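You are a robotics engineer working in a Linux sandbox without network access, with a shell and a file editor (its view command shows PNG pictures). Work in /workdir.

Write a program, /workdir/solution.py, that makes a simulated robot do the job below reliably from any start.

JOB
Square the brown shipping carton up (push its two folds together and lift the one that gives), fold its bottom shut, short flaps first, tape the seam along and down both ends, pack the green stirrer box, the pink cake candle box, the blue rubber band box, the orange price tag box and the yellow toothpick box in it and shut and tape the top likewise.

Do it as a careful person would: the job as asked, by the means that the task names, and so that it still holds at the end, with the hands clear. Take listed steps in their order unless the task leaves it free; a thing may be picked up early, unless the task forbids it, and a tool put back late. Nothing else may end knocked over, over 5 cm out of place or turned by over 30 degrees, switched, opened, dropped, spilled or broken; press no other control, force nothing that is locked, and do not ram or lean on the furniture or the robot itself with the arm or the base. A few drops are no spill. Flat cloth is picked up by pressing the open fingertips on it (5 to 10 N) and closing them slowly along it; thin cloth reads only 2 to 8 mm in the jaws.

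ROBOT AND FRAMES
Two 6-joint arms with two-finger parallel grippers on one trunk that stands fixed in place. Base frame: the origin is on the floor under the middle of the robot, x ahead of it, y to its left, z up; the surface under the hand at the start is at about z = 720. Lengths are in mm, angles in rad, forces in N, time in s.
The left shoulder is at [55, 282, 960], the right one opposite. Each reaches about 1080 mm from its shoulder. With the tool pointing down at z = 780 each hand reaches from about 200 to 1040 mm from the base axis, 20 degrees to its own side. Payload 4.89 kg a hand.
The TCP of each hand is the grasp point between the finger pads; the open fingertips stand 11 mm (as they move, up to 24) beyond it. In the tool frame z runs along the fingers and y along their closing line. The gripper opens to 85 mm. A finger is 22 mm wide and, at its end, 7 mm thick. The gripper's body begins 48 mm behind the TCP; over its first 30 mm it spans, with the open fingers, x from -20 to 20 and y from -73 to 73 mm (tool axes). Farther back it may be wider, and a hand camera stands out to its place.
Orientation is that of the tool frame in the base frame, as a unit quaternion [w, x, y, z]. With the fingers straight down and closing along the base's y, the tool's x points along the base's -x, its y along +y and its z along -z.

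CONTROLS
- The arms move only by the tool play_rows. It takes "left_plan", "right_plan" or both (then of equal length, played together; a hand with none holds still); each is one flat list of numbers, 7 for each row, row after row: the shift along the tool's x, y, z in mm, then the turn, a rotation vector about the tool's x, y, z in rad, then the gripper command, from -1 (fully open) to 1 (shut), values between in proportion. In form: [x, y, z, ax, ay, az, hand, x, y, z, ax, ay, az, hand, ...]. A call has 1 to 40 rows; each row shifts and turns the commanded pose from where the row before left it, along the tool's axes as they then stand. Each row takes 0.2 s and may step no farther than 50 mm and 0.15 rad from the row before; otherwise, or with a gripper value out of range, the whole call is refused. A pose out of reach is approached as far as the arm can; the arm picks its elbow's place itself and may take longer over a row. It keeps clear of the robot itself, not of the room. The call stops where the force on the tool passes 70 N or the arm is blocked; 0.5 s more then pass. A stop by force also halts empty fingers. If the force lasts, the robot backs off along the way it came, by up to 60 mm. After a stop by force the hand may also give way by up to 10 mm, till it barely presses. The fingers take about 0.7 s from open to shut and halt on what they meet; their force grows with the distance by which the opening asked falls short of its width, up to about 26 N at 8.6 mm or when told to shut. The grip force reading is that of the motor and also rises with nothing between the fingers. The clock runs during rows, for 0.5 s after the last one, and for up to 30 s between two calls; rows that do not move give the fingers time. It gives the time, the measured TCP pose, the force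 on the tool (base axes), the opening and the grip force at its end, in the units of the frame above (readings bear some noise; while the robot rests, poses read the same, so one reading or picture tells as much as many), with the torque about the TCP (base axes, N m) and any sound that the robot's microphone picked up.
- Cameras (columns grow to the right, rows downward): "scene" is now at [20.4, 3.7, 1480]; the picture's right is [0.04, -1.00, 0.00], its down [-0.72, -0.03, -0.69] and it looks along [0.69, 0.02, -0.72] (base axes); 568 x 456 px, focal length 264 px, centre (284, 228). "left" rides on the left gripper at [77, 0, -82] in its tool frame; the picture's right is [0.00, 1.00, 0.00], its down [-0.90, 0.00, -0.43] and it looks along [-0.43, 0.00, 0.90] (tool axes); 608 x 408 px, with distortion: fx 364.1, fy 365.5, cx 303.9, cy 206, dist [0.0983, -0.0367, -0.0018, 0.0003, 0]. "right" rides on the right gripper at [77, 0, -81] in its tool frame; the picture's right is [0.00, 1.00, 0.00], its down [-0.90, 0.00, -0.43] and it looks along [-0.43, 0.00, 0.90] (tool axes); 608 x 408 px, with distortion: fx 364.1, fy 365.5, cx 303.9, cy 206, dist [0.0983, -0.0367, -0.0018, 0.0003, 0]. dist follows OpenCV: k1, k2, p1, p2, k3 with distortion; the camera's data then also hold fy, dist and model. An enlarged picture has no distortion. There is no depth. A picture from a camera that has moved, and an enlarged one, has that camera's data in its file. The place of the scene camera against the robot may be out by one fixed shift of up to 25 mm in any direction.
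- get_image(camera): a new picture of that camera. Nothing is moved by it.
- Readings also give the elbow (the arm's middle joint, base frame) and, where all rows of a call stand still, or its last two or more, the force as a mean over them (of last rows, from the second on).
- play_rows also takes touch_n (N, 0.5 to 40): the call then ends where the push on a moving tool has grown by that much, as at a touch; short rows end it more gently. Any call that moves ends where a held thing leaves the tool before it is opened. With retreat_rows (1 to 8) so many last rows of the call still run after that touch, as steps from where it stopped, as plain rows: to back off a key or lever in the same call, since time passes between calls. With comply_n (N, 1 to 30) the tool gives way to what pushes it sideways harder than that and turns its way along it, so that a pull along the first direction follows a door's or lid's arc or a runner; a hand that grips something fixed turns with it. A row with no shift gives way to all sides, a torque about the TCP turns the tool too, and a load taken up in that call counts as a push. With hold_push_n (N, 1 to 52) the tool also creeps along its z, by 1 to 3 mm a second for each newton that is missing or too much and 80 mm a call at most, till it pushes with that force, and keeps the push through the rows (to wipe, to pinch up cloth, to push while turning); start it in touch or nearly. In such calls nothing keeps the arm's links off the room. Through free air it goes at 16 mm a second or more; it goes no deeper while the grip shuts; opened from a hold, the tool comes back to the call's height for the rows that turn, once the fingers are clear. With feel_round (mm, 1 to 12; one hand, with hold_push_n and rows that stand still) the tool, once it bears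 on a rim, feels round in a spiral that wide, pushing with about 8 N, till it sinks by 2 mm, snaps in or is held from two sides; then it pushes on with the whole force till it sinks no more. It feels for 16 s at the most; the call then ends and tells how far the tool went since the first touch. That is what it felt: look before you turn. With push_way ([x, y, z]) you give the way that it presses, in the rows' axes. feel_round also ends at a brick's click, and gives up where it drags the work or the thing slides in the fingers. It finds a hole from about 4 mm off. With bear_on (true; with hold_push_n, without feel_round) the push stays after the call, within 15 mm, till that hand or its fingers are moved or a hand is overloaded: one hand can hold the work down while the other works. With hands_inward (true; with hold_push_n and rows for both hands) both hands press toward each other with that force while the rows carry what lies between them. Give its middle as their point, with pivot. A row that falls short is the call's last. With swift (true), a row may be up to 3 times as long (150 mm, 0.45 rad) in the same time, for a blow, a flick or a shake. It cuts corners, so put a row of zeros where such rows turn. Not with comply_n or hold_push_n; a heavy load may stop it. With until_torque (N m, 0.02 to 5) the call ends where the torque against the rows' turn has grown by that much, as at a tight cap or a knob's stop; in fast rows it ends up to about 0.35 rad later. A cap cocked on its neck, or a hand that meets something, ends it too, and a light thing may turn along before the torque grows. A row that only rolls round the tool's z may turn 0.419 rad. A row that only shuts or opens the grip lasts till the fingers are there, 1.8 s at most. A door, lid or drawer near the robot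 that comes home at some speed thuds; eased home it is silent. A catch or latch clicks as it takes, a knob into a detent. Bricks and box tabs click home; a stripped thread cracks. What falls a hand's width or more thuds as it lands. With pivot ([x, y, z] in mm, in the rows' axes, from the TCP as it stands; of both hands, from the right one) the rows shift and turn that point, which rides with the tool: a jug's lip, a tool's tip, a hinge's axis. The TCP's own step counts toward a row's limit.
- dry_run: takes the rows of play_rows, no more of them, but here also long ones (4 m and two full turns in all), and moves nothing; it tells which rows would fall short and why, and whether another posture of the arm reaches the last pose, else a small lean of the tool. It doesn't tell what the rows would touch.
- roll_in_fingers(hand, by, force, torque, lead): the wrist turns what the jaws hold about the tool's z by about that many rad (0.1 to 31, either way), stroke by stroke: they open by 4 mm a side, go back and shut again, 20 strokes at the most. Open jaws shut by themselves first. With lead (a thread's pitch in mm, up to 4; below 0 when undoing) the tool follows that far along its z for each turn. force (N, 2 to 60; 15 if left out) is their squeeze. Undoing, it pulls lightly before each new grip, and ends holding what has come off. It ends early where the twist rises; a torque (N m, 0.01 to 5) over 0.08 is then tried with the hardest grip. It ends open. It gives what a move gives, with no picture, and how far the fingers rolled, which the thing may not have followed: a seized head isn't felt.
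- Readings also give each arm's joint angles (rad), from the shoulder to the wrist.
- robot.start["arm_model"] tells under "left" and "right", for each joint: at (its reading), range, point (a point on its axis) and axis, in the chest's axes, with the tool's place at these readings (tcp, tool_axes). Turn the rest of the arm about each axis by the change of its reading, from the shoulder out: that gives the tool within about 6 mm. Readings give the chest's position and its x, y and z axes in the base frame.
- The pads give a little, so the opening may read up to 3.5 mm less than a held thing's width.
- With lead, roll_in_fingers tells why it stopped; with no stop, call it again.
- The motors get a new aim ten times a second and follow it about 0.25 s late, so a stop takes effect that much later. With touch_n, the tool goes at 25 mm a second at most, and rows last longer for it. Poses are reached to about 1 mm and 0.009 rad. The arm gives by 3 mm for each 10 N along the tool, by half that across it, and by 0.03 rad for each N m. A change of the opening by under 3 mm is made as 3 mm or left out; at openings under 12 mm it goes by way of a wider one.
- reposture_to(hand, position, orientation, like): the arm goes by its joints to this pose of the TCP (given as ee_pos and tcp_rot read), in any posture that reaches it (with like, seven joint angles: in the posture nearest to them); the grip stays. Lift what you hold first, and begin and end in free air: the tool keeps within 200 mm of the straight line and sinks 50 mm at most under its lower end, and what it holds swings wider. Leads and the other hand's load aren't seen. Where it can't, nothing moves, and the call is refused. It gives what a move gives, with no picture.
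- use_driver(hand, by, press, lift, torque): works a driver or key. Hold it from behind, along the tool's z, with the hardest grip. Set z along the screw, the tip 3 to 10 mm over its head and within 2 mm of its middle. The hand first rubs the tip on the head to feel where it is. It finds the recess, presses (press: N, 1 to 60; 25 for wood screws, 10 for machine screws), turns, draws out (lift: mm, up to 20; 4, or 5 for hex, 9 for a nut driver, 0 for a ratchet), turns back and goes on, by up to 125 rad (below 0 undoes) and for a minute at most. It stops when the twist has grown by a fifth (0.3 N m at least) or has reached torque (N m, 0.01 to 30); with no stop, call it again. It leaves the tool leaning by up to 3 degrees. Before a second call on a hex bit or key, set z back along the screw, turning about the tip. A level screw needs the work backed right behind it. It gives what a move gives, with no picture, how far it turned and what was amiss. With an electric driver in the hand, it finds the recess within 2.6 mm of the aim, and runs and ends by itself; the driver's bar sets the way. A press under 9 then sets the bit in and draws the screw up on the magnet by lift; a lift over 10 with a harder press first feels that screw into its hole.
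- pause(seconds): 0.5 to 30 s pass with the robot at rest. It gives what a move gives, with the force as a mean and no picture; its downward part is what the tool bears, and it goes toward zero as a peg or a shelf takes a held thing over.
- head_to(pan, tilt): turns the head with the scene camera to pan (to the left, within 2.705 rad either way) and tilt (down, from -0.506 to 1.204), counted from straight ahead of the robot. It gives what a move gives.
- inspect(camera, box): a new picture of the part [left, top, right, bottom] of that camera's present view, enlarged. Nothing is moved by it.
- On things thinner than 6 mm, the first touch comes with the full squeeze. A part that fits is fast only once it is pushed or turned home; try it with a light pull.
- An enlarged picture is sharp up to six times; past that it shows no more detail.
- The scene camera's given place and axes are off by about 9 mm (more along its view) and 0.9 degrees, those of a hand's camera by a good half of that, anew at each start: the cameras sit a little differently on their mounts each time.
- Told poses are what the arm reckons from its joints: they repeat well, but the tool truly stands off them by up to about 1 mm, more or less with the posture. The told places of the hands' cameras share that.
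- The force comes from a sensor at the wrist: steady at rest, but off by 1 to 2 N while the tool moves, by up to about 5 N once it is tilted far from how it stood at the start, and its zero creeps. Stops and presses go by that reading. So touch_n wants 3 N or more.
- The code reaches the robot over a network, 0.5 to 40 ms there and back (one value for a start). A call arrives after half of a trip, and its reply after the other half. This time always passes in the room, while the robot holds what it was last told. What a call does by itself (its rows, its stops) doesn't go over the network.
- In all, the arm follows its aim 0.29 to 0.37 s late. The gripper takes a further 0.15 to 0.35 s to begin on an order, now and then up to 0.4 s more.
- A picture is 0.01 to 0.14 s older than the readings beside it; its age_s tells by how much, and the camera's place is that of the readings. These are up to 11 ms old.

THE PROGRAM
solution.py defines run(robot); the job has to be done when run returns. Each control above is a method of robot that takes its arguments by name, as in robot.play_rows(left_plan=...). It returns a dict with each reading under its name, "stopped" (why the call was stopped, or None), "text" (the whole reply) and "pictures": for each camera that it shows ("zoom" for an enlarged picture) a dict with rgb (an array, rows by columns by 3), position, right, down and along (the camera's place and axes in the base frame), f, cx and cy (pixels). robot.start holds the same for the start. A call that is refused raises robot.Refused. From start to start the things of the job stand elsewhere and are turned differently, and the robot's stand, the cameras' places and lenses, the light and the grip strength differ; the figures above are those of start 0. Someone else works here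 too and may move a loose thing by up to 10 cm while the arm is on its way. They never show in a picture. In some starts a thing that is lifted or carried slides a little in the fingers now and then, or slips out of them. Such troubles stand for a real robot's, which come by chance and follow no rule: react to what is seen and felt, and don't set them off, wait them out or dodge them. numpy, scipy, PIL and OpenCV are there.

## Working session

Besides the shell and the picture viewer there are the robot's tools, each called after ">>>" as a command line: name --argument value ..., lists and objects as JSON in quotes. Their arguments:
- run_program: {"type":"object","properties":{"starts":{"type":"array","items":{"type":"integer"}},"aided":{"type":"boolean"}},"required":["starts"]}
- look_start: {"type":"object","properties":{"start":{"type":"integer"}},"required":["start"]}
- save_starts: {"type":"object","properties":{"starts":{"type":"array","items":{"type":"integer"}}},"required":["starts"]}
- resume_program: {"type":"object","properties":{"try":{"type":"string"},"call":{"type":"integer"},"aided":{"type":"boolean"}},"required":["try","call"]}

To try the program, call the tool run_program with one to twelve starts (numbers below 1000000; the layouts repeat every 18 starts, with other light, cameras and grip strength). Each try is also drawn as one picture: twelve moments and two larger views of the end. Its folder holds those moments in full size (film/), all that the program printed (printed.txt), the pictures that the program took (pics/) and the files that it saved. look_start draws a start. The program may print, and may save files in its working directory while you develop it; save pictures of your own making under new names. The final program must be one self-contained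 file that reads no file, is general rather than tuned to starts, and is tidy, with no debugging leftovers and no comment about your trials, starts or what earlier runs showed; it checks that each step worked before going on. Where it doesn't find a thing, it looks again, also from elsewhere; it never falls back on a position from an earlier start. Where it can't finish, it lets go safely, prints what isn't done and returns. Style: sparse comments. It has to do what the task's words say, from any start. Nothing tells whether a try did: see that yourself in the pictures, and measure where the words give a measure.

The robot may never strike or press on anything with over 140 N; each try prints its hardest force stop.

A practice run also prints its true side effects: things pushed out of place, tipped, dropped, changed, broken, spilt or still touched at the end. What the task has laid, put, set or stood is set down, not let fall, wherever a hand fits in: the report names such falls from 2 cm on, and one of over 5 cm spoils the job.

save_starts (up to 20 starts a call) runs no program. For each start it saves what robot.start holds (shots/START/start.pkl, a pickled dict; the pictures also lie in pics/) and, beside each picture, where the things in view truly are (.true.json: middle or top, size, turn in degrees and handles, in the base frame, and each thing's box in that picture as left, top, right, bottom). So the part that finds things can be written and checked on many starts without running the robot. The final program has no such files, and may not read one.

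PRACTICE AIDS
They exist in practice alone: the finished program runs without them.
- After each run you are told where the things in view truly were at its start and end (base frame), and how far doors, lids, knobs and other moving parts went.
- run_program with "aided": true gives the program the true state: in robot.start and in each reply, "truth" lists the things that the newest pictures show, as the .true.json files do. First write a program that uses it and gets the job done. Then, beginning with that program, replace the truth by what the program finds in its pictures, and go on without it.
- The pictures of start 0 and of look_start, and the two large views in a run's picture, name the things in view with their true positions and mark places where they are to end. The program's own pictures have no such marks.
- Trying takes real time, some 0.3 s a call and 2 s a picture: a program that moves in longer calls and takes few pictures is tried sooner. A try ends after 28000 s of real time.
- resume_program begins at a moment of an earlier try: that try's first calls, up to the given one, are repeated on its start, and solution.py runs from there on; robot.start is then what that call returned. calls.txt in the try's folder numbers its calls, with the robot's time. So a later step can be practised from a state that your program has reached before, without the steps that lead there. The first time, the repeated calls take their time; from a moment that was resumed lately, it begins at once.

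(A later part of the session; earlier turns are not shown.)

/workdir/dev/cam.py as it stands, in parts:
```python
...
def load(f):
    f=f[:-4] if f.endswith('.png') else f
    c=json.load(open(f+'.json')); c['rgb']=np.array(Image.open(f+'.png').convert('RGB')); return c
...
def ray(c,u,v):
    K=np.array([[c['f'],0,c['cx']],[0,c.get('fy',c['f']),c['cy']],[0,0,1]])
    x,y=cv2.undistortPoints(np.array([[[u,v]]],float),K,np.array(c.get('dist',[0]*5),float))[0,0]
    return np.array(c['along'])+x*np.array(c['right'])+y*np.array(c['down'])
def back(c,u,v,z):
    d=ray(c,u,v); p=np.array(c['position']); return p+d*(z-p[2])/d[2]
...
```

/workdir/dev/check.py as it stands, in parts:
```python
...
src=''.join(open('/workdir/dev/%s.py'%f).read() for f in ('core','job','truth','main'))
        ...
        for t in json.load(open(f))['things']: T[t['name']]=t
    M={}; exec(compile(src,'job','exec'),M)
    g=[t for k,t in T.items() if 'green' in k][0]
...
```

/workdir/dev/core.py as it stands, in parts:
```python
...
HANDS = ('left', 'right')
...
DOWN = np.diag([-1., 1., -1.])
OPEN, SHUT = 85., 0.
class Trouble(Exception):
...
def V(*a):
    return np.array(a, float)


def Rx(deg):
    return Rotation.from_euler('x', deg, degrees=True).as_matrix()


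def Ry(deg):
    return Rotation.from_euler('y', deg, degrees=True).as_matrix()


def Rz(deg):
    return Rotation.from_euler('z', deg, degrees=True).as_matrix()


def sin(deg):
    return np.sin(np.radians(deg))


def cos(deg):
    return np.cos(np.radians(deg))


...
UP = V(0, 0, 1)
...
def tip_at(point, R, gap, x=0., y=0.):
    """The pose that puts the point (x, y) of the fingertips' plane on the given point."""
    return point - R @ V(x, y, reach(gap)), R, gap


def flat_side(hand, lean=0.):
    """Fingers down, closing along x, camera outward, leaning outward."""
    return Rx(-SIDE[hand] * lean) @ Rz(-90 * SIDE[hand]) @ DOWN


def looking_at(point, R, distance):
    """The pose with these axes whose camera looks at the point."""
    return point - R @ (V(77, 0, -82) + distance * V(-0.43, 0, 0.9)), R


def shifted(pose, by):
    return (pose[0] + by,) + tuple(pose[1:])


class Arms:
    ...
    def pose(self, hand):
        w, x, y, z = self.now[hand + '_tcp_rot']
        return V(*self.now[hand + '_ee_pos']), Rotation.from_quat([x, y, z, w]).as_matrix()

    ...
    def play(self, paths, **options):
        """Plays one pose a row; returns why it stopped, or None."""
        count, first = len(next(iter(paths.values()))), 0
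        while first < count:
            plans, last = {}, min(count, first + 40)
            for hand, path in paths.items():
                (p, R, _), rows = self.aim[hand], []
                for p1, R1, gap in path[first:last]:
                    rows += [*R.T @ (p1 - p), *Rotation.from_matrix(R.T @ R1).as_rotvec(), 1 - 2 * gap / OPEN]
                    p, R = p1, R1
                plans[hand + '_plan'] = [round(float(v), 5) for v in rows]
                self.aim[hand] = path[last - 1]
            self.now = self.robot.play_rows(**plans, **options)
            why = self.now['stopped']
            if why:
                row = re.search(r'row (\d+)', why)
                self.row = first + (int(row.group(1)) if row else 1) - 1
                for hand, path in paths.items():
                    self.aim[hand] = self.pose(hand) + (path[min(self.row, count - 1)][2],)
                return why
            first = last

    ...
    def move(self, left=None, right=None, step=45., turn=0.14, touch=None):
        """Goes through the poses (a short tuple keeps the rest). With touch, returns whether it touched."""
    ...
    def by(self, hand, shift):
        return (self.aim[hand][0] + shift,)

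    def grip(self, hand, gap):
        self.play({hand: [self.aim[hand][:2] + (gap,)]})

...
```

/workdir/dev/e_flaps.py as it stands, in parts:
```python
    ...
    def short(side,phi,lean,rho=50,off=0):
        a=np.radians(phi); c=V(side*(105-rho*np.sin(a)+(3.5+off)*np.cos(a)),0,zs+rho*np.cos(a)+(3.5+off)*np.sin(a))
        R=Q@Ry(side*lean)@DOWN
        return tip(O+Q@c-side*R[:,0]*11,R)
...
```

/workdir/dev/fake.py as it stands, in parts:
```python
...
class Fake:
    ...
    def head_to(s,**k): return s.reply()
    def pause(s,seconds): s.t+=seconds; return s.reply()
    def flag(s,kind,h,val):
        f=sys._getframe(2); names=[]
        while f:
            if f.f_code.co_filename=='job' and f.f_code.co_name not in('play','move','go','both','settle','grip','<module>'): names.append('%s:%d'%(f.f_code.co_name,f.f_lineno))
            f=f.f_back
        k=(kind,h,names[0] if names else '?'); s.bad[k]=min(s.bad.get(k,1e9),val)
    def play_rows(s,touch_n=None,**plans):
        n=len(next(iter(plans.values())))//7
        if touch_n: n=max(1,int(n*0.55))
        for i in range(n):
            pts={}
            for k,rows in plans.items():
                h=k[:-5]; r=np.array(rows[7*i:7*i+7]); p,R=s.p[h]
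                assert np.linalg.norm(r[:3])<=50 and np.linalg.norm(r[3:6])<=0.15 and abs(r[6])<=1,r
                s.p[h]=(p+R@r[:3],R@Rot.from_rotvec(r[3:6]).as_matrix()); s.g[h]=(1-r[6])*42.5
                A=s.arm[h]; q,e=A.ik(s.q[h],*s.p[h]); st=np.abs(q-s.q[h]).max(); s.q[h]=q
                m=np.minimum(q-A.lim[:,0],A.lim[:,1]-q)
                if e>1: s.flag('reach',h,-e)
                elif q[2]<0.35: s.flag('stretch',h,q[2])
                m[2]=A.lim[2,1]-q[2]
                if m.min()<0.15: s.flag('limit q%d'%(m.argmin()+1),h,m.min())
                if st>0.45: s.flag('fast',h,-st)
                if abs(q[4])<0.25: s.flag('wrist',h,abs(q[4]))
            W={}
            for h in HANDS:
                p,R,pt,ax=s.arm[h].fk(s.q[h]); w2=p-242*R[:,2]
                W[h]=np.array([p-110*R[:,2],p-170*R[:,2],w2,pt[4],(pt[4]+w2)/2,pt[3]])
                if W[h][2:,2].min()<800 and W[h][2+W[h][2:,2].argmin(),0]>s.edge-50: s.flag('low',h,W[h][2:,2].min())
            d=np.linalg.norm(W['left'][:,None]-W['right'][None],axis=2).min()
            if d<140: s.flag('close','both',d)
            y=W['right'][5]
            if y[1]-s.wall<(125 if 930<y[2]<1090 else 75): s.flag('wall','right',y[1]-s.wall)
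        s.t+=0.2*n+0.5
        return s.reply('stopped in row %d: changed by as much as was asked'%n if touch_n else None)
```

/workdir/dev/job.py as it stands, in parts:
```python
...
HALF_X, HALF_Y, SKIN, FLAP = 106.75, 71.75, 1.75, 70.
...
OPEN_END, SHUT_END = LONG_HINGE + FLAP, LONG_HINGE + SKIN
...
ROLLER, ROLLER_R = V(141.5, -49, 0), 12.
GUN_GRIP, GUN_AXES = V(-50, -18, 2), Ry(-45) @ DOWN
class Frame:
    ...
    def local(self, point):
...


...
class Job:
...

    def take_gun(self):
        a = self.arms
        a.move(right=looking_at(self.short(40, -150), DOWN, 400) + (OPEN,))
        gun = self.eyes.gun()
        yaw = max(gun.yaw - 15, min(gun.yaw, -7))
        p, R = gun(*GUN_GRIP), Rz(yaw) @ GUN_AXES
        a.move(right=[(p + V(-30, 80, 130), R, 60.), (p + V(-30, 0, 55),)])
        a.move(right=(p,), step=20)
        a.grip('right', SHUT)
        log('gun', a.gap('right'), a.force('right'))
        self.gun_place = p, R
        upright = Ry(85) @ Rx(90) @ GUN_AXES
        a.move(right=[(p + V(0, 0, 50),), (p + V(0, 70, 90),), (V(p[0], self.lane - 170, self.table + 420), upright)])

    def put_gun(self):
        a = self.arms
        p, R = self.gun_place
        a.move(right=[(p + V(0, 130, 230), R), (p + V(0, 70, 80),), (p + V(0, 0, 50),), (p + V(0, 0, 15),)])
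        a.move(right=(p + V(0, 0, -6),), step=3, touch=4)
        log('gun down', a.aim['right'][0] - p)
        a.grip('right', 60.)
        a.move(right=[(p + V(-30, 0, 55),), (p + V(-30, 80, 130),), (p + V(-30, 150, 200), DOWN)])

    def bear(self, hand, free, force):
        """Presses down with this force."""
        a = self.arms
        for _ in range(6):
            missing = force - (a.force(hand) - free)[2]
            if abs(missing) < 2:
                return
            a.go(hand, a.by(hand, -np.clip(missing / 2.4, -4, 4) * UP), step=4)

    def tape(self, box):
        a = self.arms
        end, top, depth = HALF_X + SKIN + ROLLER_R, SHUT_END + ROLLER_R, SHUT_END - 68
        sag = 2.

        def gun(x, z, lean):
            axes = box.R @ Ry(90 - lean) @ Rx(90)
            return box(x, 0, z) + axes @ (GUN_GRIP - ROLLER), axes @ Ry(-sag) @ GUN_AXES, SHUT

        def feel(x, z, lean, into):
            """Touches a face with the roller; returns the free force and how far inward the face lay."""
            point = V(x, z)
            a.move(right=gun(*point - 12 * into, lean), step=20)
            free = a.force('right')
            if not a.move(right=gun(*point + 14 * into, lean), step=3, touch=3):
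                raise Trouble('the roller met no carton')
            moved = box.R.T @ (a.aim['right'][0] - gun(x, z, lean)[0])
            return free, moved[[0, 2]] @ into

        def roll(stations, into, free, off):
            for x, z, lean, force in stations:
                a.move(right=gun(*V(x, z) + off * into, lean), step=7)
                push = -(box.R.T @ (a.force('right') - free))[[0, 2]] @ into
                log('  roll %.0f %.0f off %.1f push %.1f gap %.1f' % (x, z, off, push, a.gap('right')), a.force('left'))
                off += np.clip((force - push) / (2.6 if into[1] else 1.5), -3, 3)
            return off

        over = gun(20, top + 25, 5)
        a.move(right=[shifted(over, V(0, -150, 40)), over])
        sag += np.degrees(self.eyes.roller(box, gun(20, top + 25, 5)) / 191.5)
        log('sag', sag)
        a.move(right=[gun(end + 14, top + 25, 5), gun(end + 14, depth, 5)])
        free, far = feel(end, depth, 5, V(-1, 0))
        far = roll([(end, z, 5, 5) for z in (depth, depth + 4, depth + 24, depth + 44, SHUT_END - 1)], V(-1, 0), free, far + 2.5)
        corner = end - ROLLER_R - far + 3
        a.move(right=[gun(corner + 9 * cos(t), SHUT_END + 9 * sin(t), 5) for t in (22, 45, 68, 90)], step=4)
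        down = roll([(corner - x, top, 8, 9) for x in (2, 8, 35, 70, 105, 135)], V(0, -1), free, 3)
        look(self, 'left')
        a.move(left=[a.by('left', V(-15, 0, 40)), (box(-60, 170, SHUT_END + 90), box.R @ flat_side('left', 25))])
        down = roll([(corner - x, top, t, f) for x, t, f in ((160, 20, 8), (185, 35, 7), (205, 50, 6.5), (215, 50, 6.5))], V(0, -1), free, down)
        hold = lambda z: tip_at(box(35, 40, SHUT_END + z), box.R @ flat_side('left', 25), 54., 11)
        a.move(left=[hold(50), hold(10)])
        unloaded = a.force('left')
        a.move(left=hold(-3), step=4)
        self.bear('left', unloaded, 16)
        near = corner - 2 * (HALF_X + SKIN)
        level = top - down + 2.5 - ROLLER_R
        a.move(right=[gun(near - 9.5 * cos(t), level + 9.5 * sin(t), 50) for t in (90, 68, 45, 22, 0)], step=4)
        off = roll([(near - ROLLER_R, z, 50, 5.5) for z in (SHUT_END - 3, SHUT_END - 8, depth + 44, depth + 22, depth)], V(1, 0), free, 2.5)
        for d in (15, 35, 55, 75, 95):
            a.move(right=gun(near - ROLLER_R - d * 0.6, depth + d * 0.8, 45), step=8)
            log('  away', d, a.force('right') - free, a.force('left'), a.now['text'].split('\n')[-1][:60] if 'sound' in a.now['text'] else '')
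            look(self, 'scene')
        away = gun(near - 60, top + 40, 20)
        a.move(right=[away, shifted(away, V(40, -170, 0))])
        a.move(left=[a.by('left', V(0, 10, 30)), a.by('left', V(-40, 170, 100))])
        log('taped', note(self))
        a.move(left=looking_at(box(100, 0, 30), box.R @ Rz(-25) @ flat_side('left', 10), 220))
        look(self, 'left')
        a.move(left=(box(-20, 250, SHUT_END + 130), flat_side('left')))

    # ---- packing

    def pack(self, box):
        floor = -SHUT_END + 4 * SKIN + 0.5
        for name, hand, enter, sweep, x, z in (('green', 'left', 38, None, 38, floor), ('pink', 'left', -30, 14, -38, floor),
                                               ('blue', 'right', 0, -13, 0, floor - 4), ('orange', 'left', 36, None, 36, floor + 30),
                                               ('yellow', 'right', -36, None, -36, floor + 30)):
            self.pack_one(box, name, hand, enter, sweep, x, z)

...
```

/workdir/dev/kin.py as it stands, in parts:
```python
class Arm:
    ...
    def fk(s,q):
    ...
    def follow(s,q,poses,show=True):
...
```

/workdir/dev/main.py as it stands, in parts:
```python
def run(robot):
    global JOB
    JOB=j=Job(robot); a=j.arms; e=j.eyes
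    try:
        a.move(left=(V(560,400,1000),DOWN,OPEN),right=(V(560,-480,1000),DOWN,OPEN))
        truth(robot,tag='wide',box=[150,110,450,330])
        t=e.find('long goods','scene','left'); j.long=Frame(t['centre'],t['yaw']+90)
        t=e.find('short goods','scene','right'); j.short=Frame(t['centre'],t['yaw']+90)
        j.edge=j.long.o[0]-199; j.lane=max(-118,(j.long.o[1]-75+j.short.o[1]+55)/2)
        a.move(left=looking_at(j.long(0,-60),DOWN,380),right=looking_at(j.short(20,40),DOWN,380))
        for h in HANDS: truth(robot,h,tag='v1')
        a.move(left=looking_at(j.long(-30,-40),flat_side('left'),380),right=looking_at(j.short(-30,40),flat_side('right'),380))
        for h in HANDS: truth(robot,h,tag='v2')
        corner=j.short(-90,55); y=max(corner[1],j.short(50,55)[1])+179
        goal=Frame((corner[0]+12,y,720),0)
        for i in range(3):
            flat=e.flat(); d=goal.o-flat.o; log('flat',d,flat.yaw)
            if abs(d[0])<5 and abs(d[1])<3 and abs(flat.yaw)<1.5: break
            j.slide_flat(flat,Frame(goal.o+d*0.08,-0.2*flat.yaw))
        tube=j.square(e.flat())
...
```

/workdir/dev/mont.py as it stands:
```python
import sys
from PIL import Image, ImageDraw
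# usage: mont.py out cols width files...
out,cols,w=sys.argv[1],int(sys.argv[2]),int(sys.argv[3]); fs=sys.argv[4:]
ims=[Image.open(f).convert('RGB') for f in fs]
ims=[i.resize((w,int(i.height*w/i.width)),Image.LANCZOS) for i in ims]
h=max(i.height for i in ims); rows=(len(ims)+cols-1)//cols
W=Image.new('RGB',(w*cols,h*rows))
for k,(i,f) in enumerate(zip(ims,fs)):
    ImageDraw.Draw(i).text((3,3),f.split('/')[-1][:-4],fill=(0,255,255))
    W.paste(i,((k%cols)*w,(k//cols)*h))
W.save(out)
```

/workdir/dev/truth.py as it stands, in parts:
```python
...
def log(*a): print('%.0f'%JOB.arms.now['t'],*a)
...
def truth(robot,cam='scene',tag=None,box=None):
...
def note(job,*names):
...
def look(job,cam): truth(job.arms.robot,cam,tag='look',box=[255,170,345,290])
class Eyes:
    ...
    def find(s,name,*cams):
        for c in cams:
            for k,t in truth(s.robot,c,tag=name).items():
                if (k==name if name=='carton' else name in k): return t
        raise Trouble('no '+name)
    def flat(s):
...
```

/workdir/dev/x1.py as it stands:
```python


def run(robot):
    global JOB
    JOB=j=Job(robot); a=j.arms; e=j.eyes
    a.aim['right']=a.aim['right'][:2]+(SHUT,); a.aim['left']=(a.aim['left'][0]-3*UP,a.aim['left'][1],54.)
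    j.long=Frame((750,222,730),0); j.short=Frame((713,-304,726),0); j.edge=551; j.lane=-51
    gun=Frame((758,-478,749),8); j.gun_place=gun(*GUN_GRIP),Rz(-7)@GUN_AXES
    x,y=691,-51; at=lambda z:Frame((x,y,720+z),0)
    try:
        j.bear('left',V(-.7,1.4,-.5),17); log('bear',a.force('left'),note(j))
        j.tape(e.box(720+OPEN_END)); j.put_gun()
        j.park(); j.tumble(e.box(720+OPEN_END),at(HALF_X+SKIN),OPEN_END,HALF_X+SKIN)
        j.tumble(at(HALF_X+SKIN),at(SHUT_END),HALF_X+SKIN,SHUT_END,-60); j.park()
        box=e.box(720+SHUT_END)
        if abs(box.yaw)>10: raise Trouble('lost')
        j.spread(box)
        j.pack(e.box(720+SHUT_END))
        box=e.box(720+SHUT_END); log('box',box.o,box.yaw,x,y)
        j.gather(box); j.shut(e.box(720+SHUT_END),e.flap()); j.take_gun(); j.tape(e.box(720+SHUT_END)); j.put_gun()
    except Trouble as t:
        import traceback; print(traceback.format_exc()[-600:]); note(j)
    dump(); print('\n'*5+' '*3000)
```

View /tmp/m.png

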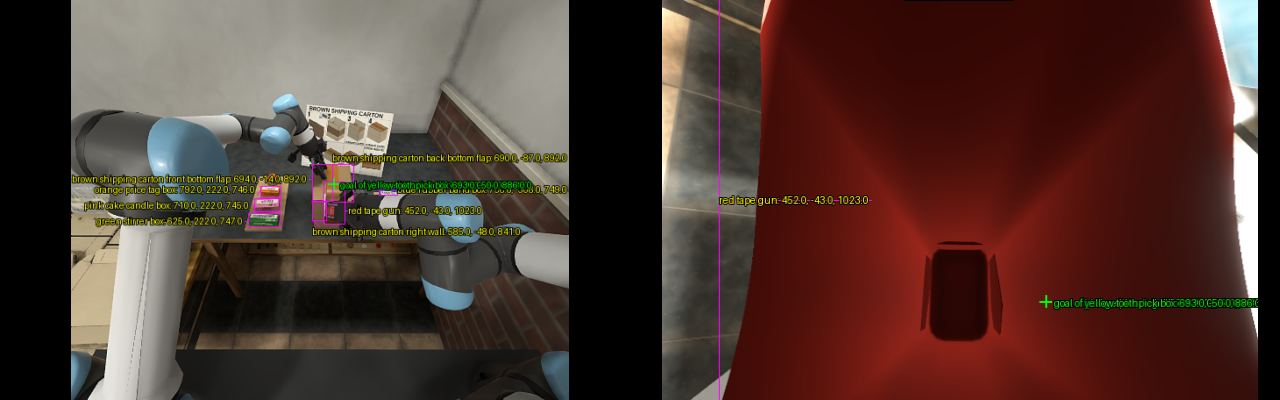

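```bash
cd /workdir && cat > /tmp/k.py <<'E'
exec(open('/workdir/dev/fake.py').read())
M={}; exec(open('dev/core.py').read()+open('dev/job.py').read(),M)
F=Fake(0); A=F.arm['right']; print(A.pt,A.ax,A.lim)
box=M['Frame']((695,-52,841),-2)
def gun(x,z,lean,sag=4):
    axes = box.R @ Ry(90 - lean) @ Rx(90)
    return box(x, 0, z) + axes @ (M['GUN_GRIP'] - M['ROLLER']), axes @ Ry(-sag) @ M['GUN_AXES']
q=A.q0
for P in [gun(20,120,5),gun(130,-15,5),gun(-30,65,8),gun(-114,65,50),gun(-120,-15,50),gun(-128-45,45,45),gun(-128-50,52,45)]:
    q=A.follow(q,[P],show=False)[-1][0]; pts=A.fk(q)[2]; print(np.round(q,2).tolist(),P[0].astype(int),[p.astype(int).tolist() for p in pts[1:]])
E
python3 /tmp/k.py; grep -n "" runs/021_start0/calls.txt | tail -2
```

```text
[[  60.  -420.   960.1]
 [  48.5 -282.5  960.1]
 [ 204.5 -400.9 1359.4]
 [ 588.9 -368.7 1289.7]
 [ 578.4 -242.2 1289.7]
 [ 678.1 -233.9 1189.7]] [[ 0.   0.   1. ]
 [-0.1  1.   0. ]
 [-0.1  1.   0. ]
 [ 0.1 -1.   0. ]
 [-1.  -0.1 -0. ]
 [ 0.  -0.  -1. ]] [[-3.   3. ]
 [-1.7  2. ]
 [ 0.   2.9]
 [-1.2  4.8]
 [-3.   3. ]
 [-3.1  3.1]]
[0.11, 0.43, 1.22, 1.86, 0.88, 1.76] [ 729  -55 1154] [[44, -282, 960], [235, -393, 1346], [624, -350, 1315], [610, -224, 1315], [716, -147, 1261]]
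[0.09, 0.76, 1.04, 1.99, 0.87, 1.73] [ 839  -59 1019] [[47, -282, 960], [350, -386, 1268], [731, -352, 1182], [719, -226, 1182], [826, -151, 1126]]
[0.13, 0.31, 1.55, 2.13, 0.89, 1.78] [ 668  -53 1099] [[42, -283, 960], [185, -396, 1365], [558, -349, 1253], [542, -223, 1253], [650, -145, 1206]]
[0.31, -0.0, 2.44, 3.45, 1.14, 1.81] [ 454  -45 1052] [[17, -288, 960], [55, -414, 1385], [296, -336, 1085], [257, -215, 1085], [369, -135, 1121]]
[0.32, 0.25, 2.52, 3.78, 1.14, 1.82] [448 -45 972] [[16, -288, 960], [158, -380, 1371], [291, -336, 1005], [252, -215, 1005], [363, -135, 1041]]
[0.35, -0.1, 2.51, 3.36, 1.15, 1.87] [ 408  -44 1043] [[12, -290, 960], [17, -428, 1382], [263, -337, 1091], [219, -218, 1091], [329, -134, 1119]]
[0.36, -0.13, 2.51, 3.33, 1.16, 1.87] [ 403  -43 1050] [[11, -290, 960], [5, -432, 1381], [259, -337, 1098], [214, -218, 1098], [324, -134, 1126]]
150:150 197.2 s play_rows
151:151 197.3 s inspect
```

```bash
cd /workdir && cat > /tmp/x.py <<'E'


def run(robot):
    for pan,tilt in ((-1.3,0.3),(-2.2,0.3),(-1.7,0.9),(1.5,0.3),(2.5,0.3)):
        robot.head_to(pan=pan,tilt=tilt); robot.get_image(camera='scene')
    print(robot.pause(seconds=0.5)['text'])
E
cp /tmp/x.py solution.py
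```

```text
(no output)
```

>>> resume_program --try "021_start0" --call 150

```text
start 0: the program ran to its end; ended at 208 s after 11 calls; force stops 0; side effects: tape gun is still touched; pressed on leaflet shelves with the arm or base; picture: runs/022_start0/film.png
truly, at the start (base frame, mm): brown shipping carton middle [739.0, 10.0, 722.0], turned -96.0 degrees; green stirrer box middle [625.0, 222.0, 747.0], turned -92.0 degrees; brown shipping carton inside top [695.0, 14.0, 793.0], turned -96.0 degrees; pink cake candle box middle [710.0, 222.0, 745.0], turned -86.0 degrees; blue rubber band box middle [755.0, -306.0, 749.0], turned -96.0 degrees; orange price tag box middle [792.0, 222.0, 746.0], turned -93.0 degrees; yellow toothpick box middle [665.0, -302.0, 747.0], turned -90.0 degrees; long goods board middle [750.0, 222.0, 730.0], turned -90.0 degrees; short goods board middle [713.0, -304.0, 726.0], turned -93.0 degrees; brown shipping carton right bottom flap middle [640.0, -156.0, 724.0], turned to -0.0 degrees (shut 90.0, open 0.0); brown shipping carton back wall middle [726.0, -129.0, 731.0], turned to 178.0 degrees (shut 90.0, open 0.0); brown shipping carton back bottom flap middle [640.0, -121.0, 731.0], turned to 0.0 degrees (shut 90.0, open 0.0); rubber ball middle [875.0, 222.0, 754.0], turned -90.0 degrees; brown shipping carton back top flap middle [812.0, -138.0, 731.0], turned to 0.0 degrees (shut 90.0, open 0.0); brown shipping carton left bottom flap middle [661.0, 53.0, 728.0], turned to 0.0 degrees (shut 90.0, open 0.0); brown shipping carton left wall middle [743.0, 45.0, 728.0], turned to 2.0 degrees (shut 90.0, open 0.0)
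truly, at the end (base frame, mm): brown shipping carton middle [695.0, 21.0, 841.0], turned 179.0 degrees; brown shipping carton inside top [693.0, -50.0, 886.0], turned 179.0 degrees; pink cake candle box middle [710.0, 222.0, 745.0], turned -86.0 degrees; blue rubber band box middle [756.0, -306.0, 749.0], turned -96.0 degrees; orange price tag box middle [792.0, 222.0, 746.0], turned -93.0 degrees; yellow toothpick box middle [666.0, -302.0, 747.0], turned -90.0 degrees; brown shipping carton front bottom flap middle [694.0, -14.0, 892.0], turned to 89.9 degrees (shut 90.0, open 0.0); brown shipping carton left bottom flap middle [763.0, -52.0, 888.0], turned to 89.7 degrees (shut 90.0, open 0.0); red tape gun middle [451.0, -43.0, 1021.0], turned -3.0 degrees; brown shipping carton back bottom flap middle [690.0, -87.0, 892.0], turned to 89.8 degrees (shut 90.0, open 0.0); brown shipping carton left wall middle [799.0, -53.0, 841.0], turned to 88.8 degrees (shut 90.0, open 0.0); brown shipping carton right bottom flap middle [621.0, -50.0, 888.0], turned to 89.7 degrees (shut 90.0, open 0.0); brown shipping carton back wall middle [689.0, -122.0, 841.0], turned to 91.2 degrees (shut 90.0, open 0.0); brown shipping carton right wall middle [585.0, -48.0, 841.0], turned to 88.8 degrees (shut 90.0, open 0.0); brown shipping carton front top flap middle [695.0, 20.0, 755.0], turned to 1.5 degrees (shut 90.0, open 0.0); brown shipping carton back top flap middle [689.0, -122.0, 755.0], turned to 0.2 degrees (shut 90.0, open 0.0)
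truly, parts that move: brown shipping carton right bottom flap turns from 90 (shut) to 0 (open) degrees: -0 at the start, -0 to 89.7 on the way, 89.7 at the end; brown shipping carton back wall turns from 90 (shut) to 0 (open) degrees: 178 at the start, 91 to 178 on the way, 91.2 at the end; brown shipping carton back bottom flap turns from 90 (shut) to 0 (open) degrees: 0 at the start, 0 to 90.1 on the way, 89.8 at the end; brown shipping carton back top flap turns from 90 (shut) to 0 (open) degrees: 0 at the start, 0 to 2.7 on the way, 0.2 at the end; brown shipping carton left bottom flap turns from 90 (shut) to 0 (open) degrees: 0 at the start, 0 to 89.7 on the way, 89.7 at the end; brown shipping carton left wall turns from 90 (shut) to 0 (open) degrees: 2 at the start, 2 to 88.8 on the way, 88.8 at the end; brown shipping carton right wall turns from 90 (shut) to 0 (open) degrees: 87.2 at the start, 87.2 to 89 on the way, 88.8 at the end; brown shipping carton front bottom flap turns from 90 (shut) to 0 (open) degrees: 86.4 at the start, 86.4 to 90.1 on the way, 89.9 at the end
t: 208.3
left_ee_pos: [731.4, -15.2, 916.8]
left_tcp_rot: [0.156, 0.701, 0.678, -0.16]
left_contact_force: [0.1, -0.1, 0.0]
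left_mean force: [0.16, -0.11, 0.0]
left_moment: [-0.01, 0.05, 0.04]
left_finger_gap: 54.4
left_finger_force: 0.1
left_joint angles: [0.279, 0.723, 0.0, 1.257, 2.098, 1.138, -1.299]
left_elbow: [328.0, 336.1, 1279.2]
right_ee_pos: [404.7, -44.1, 1046.4]
right_tcp_rot: [0.026, 0.537, 0.701, 0.469]
right_contact_force: [0.2, -1.4, -5.5]
right_mean force: [0.33, -1.46, -5.57]
right_moment: [0.23, 0.2, 0.07]
right_finger_gap: 22.0
right_finger_force: 25.5
right_joint angles: [0.349, -0.141, 0.0, 2.505, 3.278, 1.15, 1.869]
right_elbow: [2.0, -433.8, 1381.1]
the right forearm leant on something, up to 68 N
chest position: [-0.3, 2.1, 960.2]
chest axes: [[1.0, 0.0, 0.0002], [0.0, 1.0, -0.0026], [-0.0002, 0.0026, 1.0]]
head pan, tilt: [2.498, 0.3]
hardest press of base, trunk or arm so far: 80 N
stops so far: 1
```

```bash
cd /workdir && python3 dev/mont.py /tmp/m.png 3 530 $(ls runs/022_start0/pics/*scene.png | tail -5); ls runs/022_start0/pics/
```

```text
180_scene.json
180_scene.png
182_scene.json
182_scene.png
184_scene.json
184_scene.png
186_scene.json
186_scene.png
188_scene.json
188_scene.png
```

View /tmp/m.png

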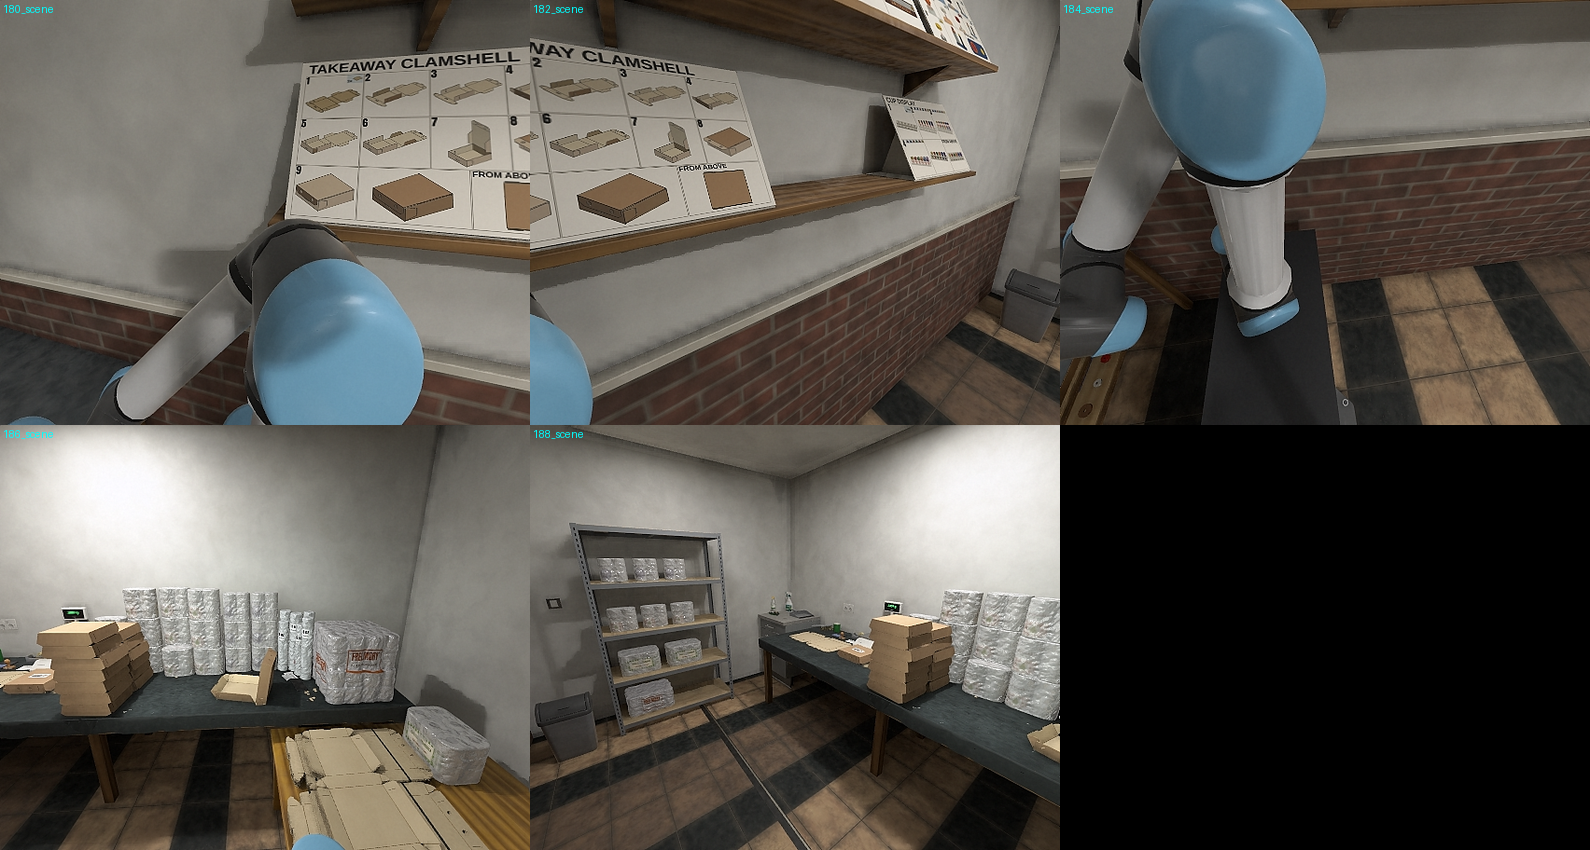

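```bash
cd /workdir && cat > /tmp/k.py <<'E'
exec(open('dev/cam.py').read())
import glob
np.set_printoptions(precision=0,suppress=True)
s=568/530
def R(n,u,v): 
    c=load('runs/022_start0/pics/%d_scene'%n); return np.array(c['position']),ray(c,u*s,v*s)
def aty(n,u,v,y):
    p,d=R(n,u,v); return p+d*(y-p[1])/d[1]
for y in (-500,-540,-580,-700):
    print(y,'lower front-left',aty(180,270,220,y),'front edge',aty(180,500,250,y),'upper',aty(180,293,15,y),'card tl',aty(180,303,63,y),'card bl',aty(180,285,218,y),'far',aty(182,445,174,y))
print('floor line',back(load('runs/022_start0/pics/184_scene'),(1500-1060)*s,255*s,0),back(load('runs/022_start0/pics/184_scene'),(1340-1060)*s,281*s,0),back(load('runs/022_start0/pics/182_scene'),(940-530)*s,350*s,0))
for n in range(18):
    T={}
    for f in glob.glob('shots/%d/pics/*.true.json'%n):
        for t in json.load(open(f))['things']: T[t['name']]=t
    print(n,[(k[:5],[int(x) for x in T[k]['centre'][:2]],T[k]['yaw']) for k in ('long goods board','short goods board','red tape gun') if k in T])
E
python3 /tmp/k.py
```

```text
-500 lower front-left [  44. -500. 1408.] front edge [-278. -500. 1394.] upper [  15. -500. 1693.] card tl [  -1. -500. 1636.] card bl [  19. -500. 1414.] far [-1397.  -500.  1388.]
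-540 lower front-left [  54. -540. 1394.] front edge [-302. -540. 1379.] upper [  22. -540. 1709.] card tl [   5. -540. 1647.] card bl [  26. -540. 1400.] far [-1521.  -540.  1372.]
-580 lower front-left [  64. -580. 1380.] front edge [-326. -580. 1363.] upper [  29. -580. 1725.] card tl [  10. -580. 1657.] card bl [  33. -580. 1387.] far [-1645.  -580.  1357.]
-700 lower front-left [  94. -700. 1338.] front edge [-398. -700. 1317.] upper [  50. -700. 1773.] card tl [  26. -700. 1687.] card bl [  56. -700. 1346.] far [-2016.  -700.  1311.]
floor line [-1365.  -742.     0.] [-272. -701.    0.] [-1911.  -649.     0.]
0 [('long ', [750, 222], -90.0), ('short', [713, -304], -93.0)]
1 [('short', [795, -368], -97.0), ('red t', [843, -517], 3.0)]
2 [('long ', [748, 217], -92.0), ('short', [676, -306], -88.0), ('red t', [760, -473], 10.0)]
3 [('long ', [742, 217], -94.0), ('short', [670, -311], -84.0), ('red t', [753, -475], 10.0)]
4 [('long ', [834, 118], -92.0), ('short', [787, -398], -92.0), ('red t', [849, -576], 4.0)]
5 [('long ', [800, 222], -90.0), ('short', [711, -303], -93.0)]
6 [('long ', [752, 211], -86.0), ('short', [705, -321], -87.0)]
7 [('long ', [793, 229], -93.0), ('short', [747, -309], -83.0)]
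8 [('short', [774, -355], -94.0)]
9 [('long ', [850, 222], -90.0), ('short', [785, -317], -94.0)]
10 [('long ', [751, 224], -91.0), ('short', [693, -313], -89.0)]
11 [('long ', [796, 218], -97.0), ('short', [768, -308], -97.0)]
12 [('short', [803, -318], -88.0)]
13 [('long ', [850, 222], -90.0), ('short', [798, -329], -92.0)]
14 [('long ', [750, 222], -90.0), ('short', [717, -320], -96.0), ('red t', [748, -485], 8.0)]
15 [('long ', [747, 112], -92.0), ('short', [703, -401], -92.0), ('red t', [760, -573], 10.0)]
16 [('long ', [787, 175], -92.0), ('short', [722, -377], -92.0), ('red t', [804, -539], 10.0)]
17 [('long ', [798, 220], -88.0), ('short', [763, -318], -89.0)]
```

```bash
cd /workdir
python3 - <<'E'
s=open('dev/core.py').read()
s=s.replace('''                for hand, path in paths.items():
                    self.aim[hand] = self.pose(hand) + (path[min(self.row, count - 1)][2],)
''','''                for hand in HANDS:
                    gap = paths[hand][min(self.row, count - 1)][2] if hand in paths else self.aim[hand][2]
                    self.aim[hand] = self.pose(hand) + (gap,)
''')
open('dev/core.py','w').write(s)
s=open('dev/job.py').read()
i=s.index("    def tape(self, box):"); j=s.index("    # ---- packing")
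new='''    def tape(self, box):
        """One strip, drawn toward the robot: up the far end, along the seam and down the near end."""
        a = self.arms
        end, top, low = HALF_X + SKIN + ROLLER_R, SHUT_END + ROLLER_R, SHUT_END - 68
        sag = 2.

        def gun(x, z, lean):
            axes = box.R @ Ry(90 - lean) @ Rx(90)
            return box(x, 0, z) + axes @ (GUN_GRIP - ROLLER), axes @ Ry(-sag) @ GUN_AXES, SHUT

        def roller():
            p, R = a.pose('right')
            return box.local(p + R @ (Ry(-sag) @ GUN_AXES).T @ (ROLLER - GUN_GRIP))

        def roll(stations, into, give, off):
            """Runs the roller through (x, z, lean, force); off is how far the aim lies inside the face."""
            for i, (x, z, lean, force) in enumerate(stations):
                for _ in range(6):
                    a.move(right=gun(*V(x, z) + off * into, lean), step=7)
                    push = -(box.R.T @ (a.force('right') - free))[[0, 2]] @ into
                    log('  roll %.0f %.0f off %.1f push %.1f gap %.1f' % (x, z, off, push, a.gap('right')), roller(), a.force('left'))
                    off += give * np.clip(force - push, -4, 4)
                    if i or abs(force - push) < 1.5:
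                        break
                else:
                    raise Trouble('the roller does not bear on the carton')
            return off

        shown = gun(-20, top + 9, 5)
        a.move(right=[shifted(shown, V(20, -150, 60)), shifted(shown, V(20, 0, 40)), shown])
        sag += np.degrees(self.eyes.roller(box, roller()) / 191.5)
        log('sag', sag)
        a.move(right=[gun(0, top + 25, 5), gun(end + 14, top + 25, 5), gun(end + 14, low, 5)])
        free = a.force('right')
        off = roll([(end, z, 5, 5.5) for z in (low, low + 20, low + 40, low + 56)], V(-1, 0), 1.3, 4)
        far = roller()[0] - ROLLER_R
        inside = end - off - far
        a.move(right=[gun(far - 2 + (inside + 2) * cos(t), SHUT_END + 6 * sin(t), 5) for t in (0, 22, 45, 68, 90)], step=4)
        down = roll([(far - x, top, 8, 9) for x in (6, 35, 70, 105, 135)], V(0, -1), 0.42, 6)
        a.move(left=[a.by('left', V(-15, 0, 40)), (box(-60, 170, SHUT_END + 90), box.R @ flat_side('left', 25))])
        down = roll([(far - x, top, t, f) for x, t, f in ((140, 10, 9), (160, 20, 8), (185, 35, 7), (208, 50, 6.5))], V(0, -1), 0.45, down)
        hold = lambda z: tip_at(box(35, 40, SHUT_END + z), box.R @ flat_side('left', 25), 54., 11)
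        a.move(left=[hold(50), hold(10)])
        unloaded = a.force('left')
        a.move(left=hold(-3), step=4)
        self.bear('left', unloaded, 16)
        near = far - 2 * (HALF_X + SKIN)
        a.move(right=[gun(near + 2 - 7 * cos(t), SHUT_END - 3 + (top - down - SHUT_END + 3) * sin(t), 50) for t in (90, 68, 45, 22, 0)], step=4)
        roll([(near - ROLLER_R, z, 50, 6) for z in (SHUT_END - 8, low + 40, low + 20, low)], V(1, 0), 1.1, 7)
        away = gun(near - 35, top + 45, 10)
        a.move(right=[gun(near - 26, low, 50), gun(near - 40, low + 25, 38), gun(near - 40, SHUT_END, 25), away, shifted(away, V(60, -170, 0))], step=25)
        a.move(left=[a.by('left', V(0, 10, 30)), a.by('left', V(-40, 170, 100))])
        log('taped', note(self))
        look(self, 'scene')
        if self.edge < 570:
            a.move(left=[(box(100, 230, SHUT_END + 130),), looking_at(box(100, 0, 30), box.R @ Rz(-25) @ flat_side('left', 10), 220)])
            look(self, 'left')
            a.move(left=[(box(100, 230, SHUT_END + 130),), (box(-20, 250, SHUT_END + 130), flat_side('left'))])

'''
s=s[:i]+new+s[j:]
open('dev/job.py','w').write(s)
f=open('dev/fake.py').read()
f=f.replace("                W[h]=np.array(","                if h=='right' and pt[2][0]<s.edge-400 and pt[2][2]>1280 and pt[2][1]-s.wall<270: s.flag('shelf',h,pt[2][1]-s.wall-250)\n                W[h]=np.array(")
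open('dev/fake.py','w').write(f)
c=open('dev/check.py').read()
c=c.replace("    M={}; exec(compile(src,","    M={}; exec(compile(src.replace('if i or abs(force - push) < 1.5','if 1').replace('off += give','off += 0*give').replace('abs(missing) < 2','1'),")
open('dev/check.py','w').write(c)
E
python3 dev/check.py 0 2 9 13 15 4 | cut -c1-330; cat dev/core.py dev/job.py dev/truth.py dev/x1.py > solution.py
```

```text
== 0 edge 551 t 402: run:615 shelf r 4.62; square:266 close b 137; shut:404 close b 121; take_gun:432 shelf r -9.84; roll:476 shelf r 15.5; tape:508 shelf r 8.19; put_gun:443 shelf r 6.5
== 2 edge 549 t 405: run:610 shelf r -5.95; square:264 shelf r 1.86; square:266 close b 137; shut:404 close b 121; take_gun:432 shelf r -10.6; roll:476 shelf r 13.5; tape:508 shelf r 6.44; put_gun:443 shelf r 4.31
== 9 edge 651 t 394: run:615 shelf r 12.1; square:264 shelf r 4.21; square:266 close b 137; shut:404 close b 121; take_gun:428 shelf r -18; tape:487 shelf r 4.23; tape:490 stretch r 0.327; put_gun:447 shelf r -2.7
== 13 edge 651 t 394: square:264 shelf r 11.6; square:266 close b 137; shut:404 close b 121; take_gun:428 shelf r -12.3; tape:487 shelf r 14.6; tape:490 stretch r 0.343; put_gun:443 shelf r 12.1; tumble:306 low l 800
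== 15 edge 548 t 403: square:266 close b 137; shut:404 close b 121; tape:508 limit q3 r 0.119; tape:513 reach l -8.34; tape:515 stretch l 0.322; tumble:306 low l 798
== 4 edge 635 t 395: square:266 close b 137; shut:404 close b 121; tumble:306 low l 798; pack_one:542 stretch l 0.31
```

```bash
cd /workdir && python3 - <<'E'
f=open('dev/fake.py').read()
i=f.index("                if h=='right' and pt[2][0]"); j=f.index("                W[h]=np.array(")
f=f[:i]+"""                if h=='right':
                    m=max(np.hypot(max(0,pt[2][0]-(s.edge-497)),max(0,1378-pt[2][2]))-60,pt[2][1]-s.wall-250)
                    if m<30: s.flag('shelf',h,m)
"""+f[j:]
f=f.replace("if d<140","if d<118").replace("min()<800","min()<795")
open('dev/fake.py','w').write(f)
E
python3 dev/check.py 0 2 9 13 12 5 | cut -c1-330; cat dev/core.py dev/job.py dev/truth.py dev/x1.py > solution.py; grep -n "" solution.py | sed -n '428p;432p;443p;447p;487p;508p'
```

```text
== 0 edge 551 t 402: run:615 shelf r 4.62; roll:476 shelf r 15.5; tape:508 shelf r 8.19; put_gun:443 shelf r 9.06
== 2 edge 549 t 405: run:610 shelf r -1.31; square:264 shelf r 5.66; take_gun:432 shelf r 21.3; roll:476 shelf r 13.5; tape:508 shelf r 6.44; put_gun:443 shelf r 7.74
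== 9 edge 651 t 394: run:615 shelf r 12.1; square:264 shelf r 7.37; take_gun:432 shelf r -0.636; tape:490 stretch r 0.327; tape:508 shelf r 12.8; put_gun:443 shelf r 11.5
== 13 edge 651 t 394: run:615 shelf r 22.7; square:264 shelf r 13.3; take_gun:432 shelf r 14.1; tape:490 stretch r 0.343; tape:508 shelf r 24.1; put_gun:443 shelf r 19.8
== 12 edge 634 t 395: run:615 shelf r 12.2; tape:508 shelf r 16.3; put_gun:443 shelf r 14
== 5 edge 601 t 394: run:615 shelf r 3.85; square:264 shelf r 1.5; park:214 shelf r 29.1; take_gun:432 shelf r -11.3; roll:476 shelf r 16.3; tape:508 shelf r 8.11; put_gun:443 shelf r 4.05
428:        a.move(right=looking_at(self.short(40, -150), DOWN, 400) + (OPEN,))
432:        a.move(right=[(p + V(-30, 80, 130), R, 60.), (p + V(-30, 0, 55),)])
443:        a.move(right=[(p + V(0, 130, 230), R), (p + V(0, 70, 80),), (p + V(0, 0, 50),), (p + V(0, 0, 15),)])
447:        a.move(right=[(p + V(-30, 0, 55),), (p + V(-30, 80, 130),), (p + V(-30, 150, 200), DOWN)])
487:        a.move(right=[shifted(shown, V(20, -150, 60)), shifted(shown, V(20, 0, 40)), shown])
508:        a.move(right=[gun(near - 26, low, 50), gun(near - 40, low + 25, 38), gun(near - 40, SHUT_END, 25), away, shifted(away, V(60, -170, 0))], step=25)
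```

```bash
cd /workdir && python3 - <<'E'
s=open('dev/job.py').read()
i=s.index("    def take_gun(self):"); j=s.index("    def bear(")
s=s[:i]+'''    def take_gun(self):
        a = self.arms
        a.move(right=looking_at(self.short(75, -140), Rz(-20) @ DOWN, 330) + (OPEN,))
        gun = self.eyes.gun()
        yaw = max(gun.yaw - 15, min(gun.yaw, -7))
        p, R = gun(*GUN_GRIP), Rz(yaw) @ GUN_AXES
        a.move(right=[(p + V(20, 50, 105), R, 60.), (p + V(-10, 0, 50),)])
        a.move(right=(p,), step=20)
        a.grip('right', SHUT)
        log('gun', a.gap('right'), a.force('right'))
        upright = V(self.edge + 170, self.lane - 130, self.table + 420), Ry(85) @ Rx(90) @ GUN_AXES
        self.gun_way = [(p, R), (p + V(0, 0, 50), R), (p + V(20, 60, 95), R), upright]
        a.move(right=self.gun_way[1:])

    def put_gun(self):
        a = self.arms
        p = self.gun_way[0][0]
        a.move(right=self.gun_way[:0:-1] + [(p + 18 * UP,)])
        a.move(right=(p - 6 * UP,), step=3, touch=4)
        log('gun down', a.aim['right'][0] - p)
        a.grip('right', 60.)
        a.move(right=[(p + V(-10, 0, 50),), (p + V(20, 50, 105),), (p + V(20, 150, 200), DOWN)])

'''+s[j:]
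s=s.replace("a.move(right=[shifted(shown, V(20, -150, 60)), shifted(shown, V(20, 0, 40)), shown])","a.move(right=[shifted(shown, V(20, 0, 40)), shown])")
s=s.replace('''        away = gun(near - 35, top + 45, 10)
        a.move(right=[gun(near - 26, low, 50), gun(near - 40, low + 25, 38), gun(near - 40, SHUT_END, 25), away, shifted(away, V(60, -170, 0))], step=25)
        a.move(left=[a.by('left', V(0, 10, 30)), a.by('left', V(-40, 170, 100))])
        log('taped', note(self))
        look(self, 'scene')
''','''        a.move(right=[gun(near - 26, low, 50), gun(near - 40, low + 25, 38), gun(near - 40, SHUT_END, 25), gun(near - 35, top + 45, 10)], step=25)
        a.move(left=[a.by('left', V(0, 10, 30)), a.by('left', V(-40, 170, 100))])
        a.move(right=self.gun_way[-1])
        log('taped', note(self))
        look(self, 'scene')
''')
open('dev/job.py','w').write(s)
x=open('dev/x1.py').read()
x=x.replace("j.gun_place=gun(*GUN_GRIP),Rz(-7)@GUN_AXES","p,R=gun(*GUN_GRIP),Rz(-7)@GUN_AXES; j.gun_way=[(p, R), (p + V(0, 0, 50), R), (p + V(20, 60, 95), R),(V(721,-181,1140), Ry(85) @ Rx(90) @ GUN_AXES)]")
x=x.replace("        j.bear(","        a.move(right=j.gun_way[-1]); j.bear(")
open('dev/x1.py','w').write(x)
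m=open('dev/main.py').read()
m=m.replace("a.move(left=(V(560,400,1000),DOWN,OPEN),right=(V(560,-480,1000),DOWN,OPEN))","a.move(left=(V(660,300,1170),DOWN,OPEN),right=(V(660,-260,1170),DOWN,OPEN))")
m=m.replace("looking_at(j.short(-30,40),flat_side('right'),380)","looking_at(j.short(10,70),flat_side('right'),340)")
open('dev/main.py','w').write(m)
t=open('dev/truth.py').read()
t=t.replace("        raise Trouble('no '+name)","        for t in s.T0:\n            if 'board' in name and name in t['name']: return t\n        raise Trouble('no '+name)").replace("s.gun0=","s.T0=T; s.gun0=")
open('dev/truth.py','w').write(t)
E
python3 dev/check.py 0 2 9 13 12 5 15 1| cut -c1-330; cat dev/core.py dev/job.py dev/truth.py dev/x1.py > solution.py
```

```text
== 0 edge 551 t 400: roll:476 shelf r 15.5; tape:507 shelf r 8.2
== 2 edge 549 t 404: square:264 shelf r 5.66; take_gun:432 wall r 125; roll:476 shelf r 13.5; tape:507 shelf r 6.45; put_gun:447 wall r 125
== 9 edge 651 t 393: square:264 shelf r 7.37; tape:490 stretch r 0.328; tape:509 shelf r 24.4
== 13 edge 651 t 393: square:264 shelf r 13.3; tape:490 stretch r 0.343
== 12 edge 634 t 393: tape:509 shelf r 22.8
== 5 edge 601 t 392: run:617 shelf r 19.4; square:264 shelf r 1.5; park:214 shelf r 29.1; roll:476 shelf r 16.3; tape:507 shelf r 9.18
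== 15 edge 548 t 401: tape:507 limit q3 r 0.119; tape:513 reach l -8.34; tape:515 stretch l 0.322
== 1 edge 648 t 396: square:264 shelf r 23; pack_one:542 stretch l -0.000248; pack_one:542 reach l -45.9
```

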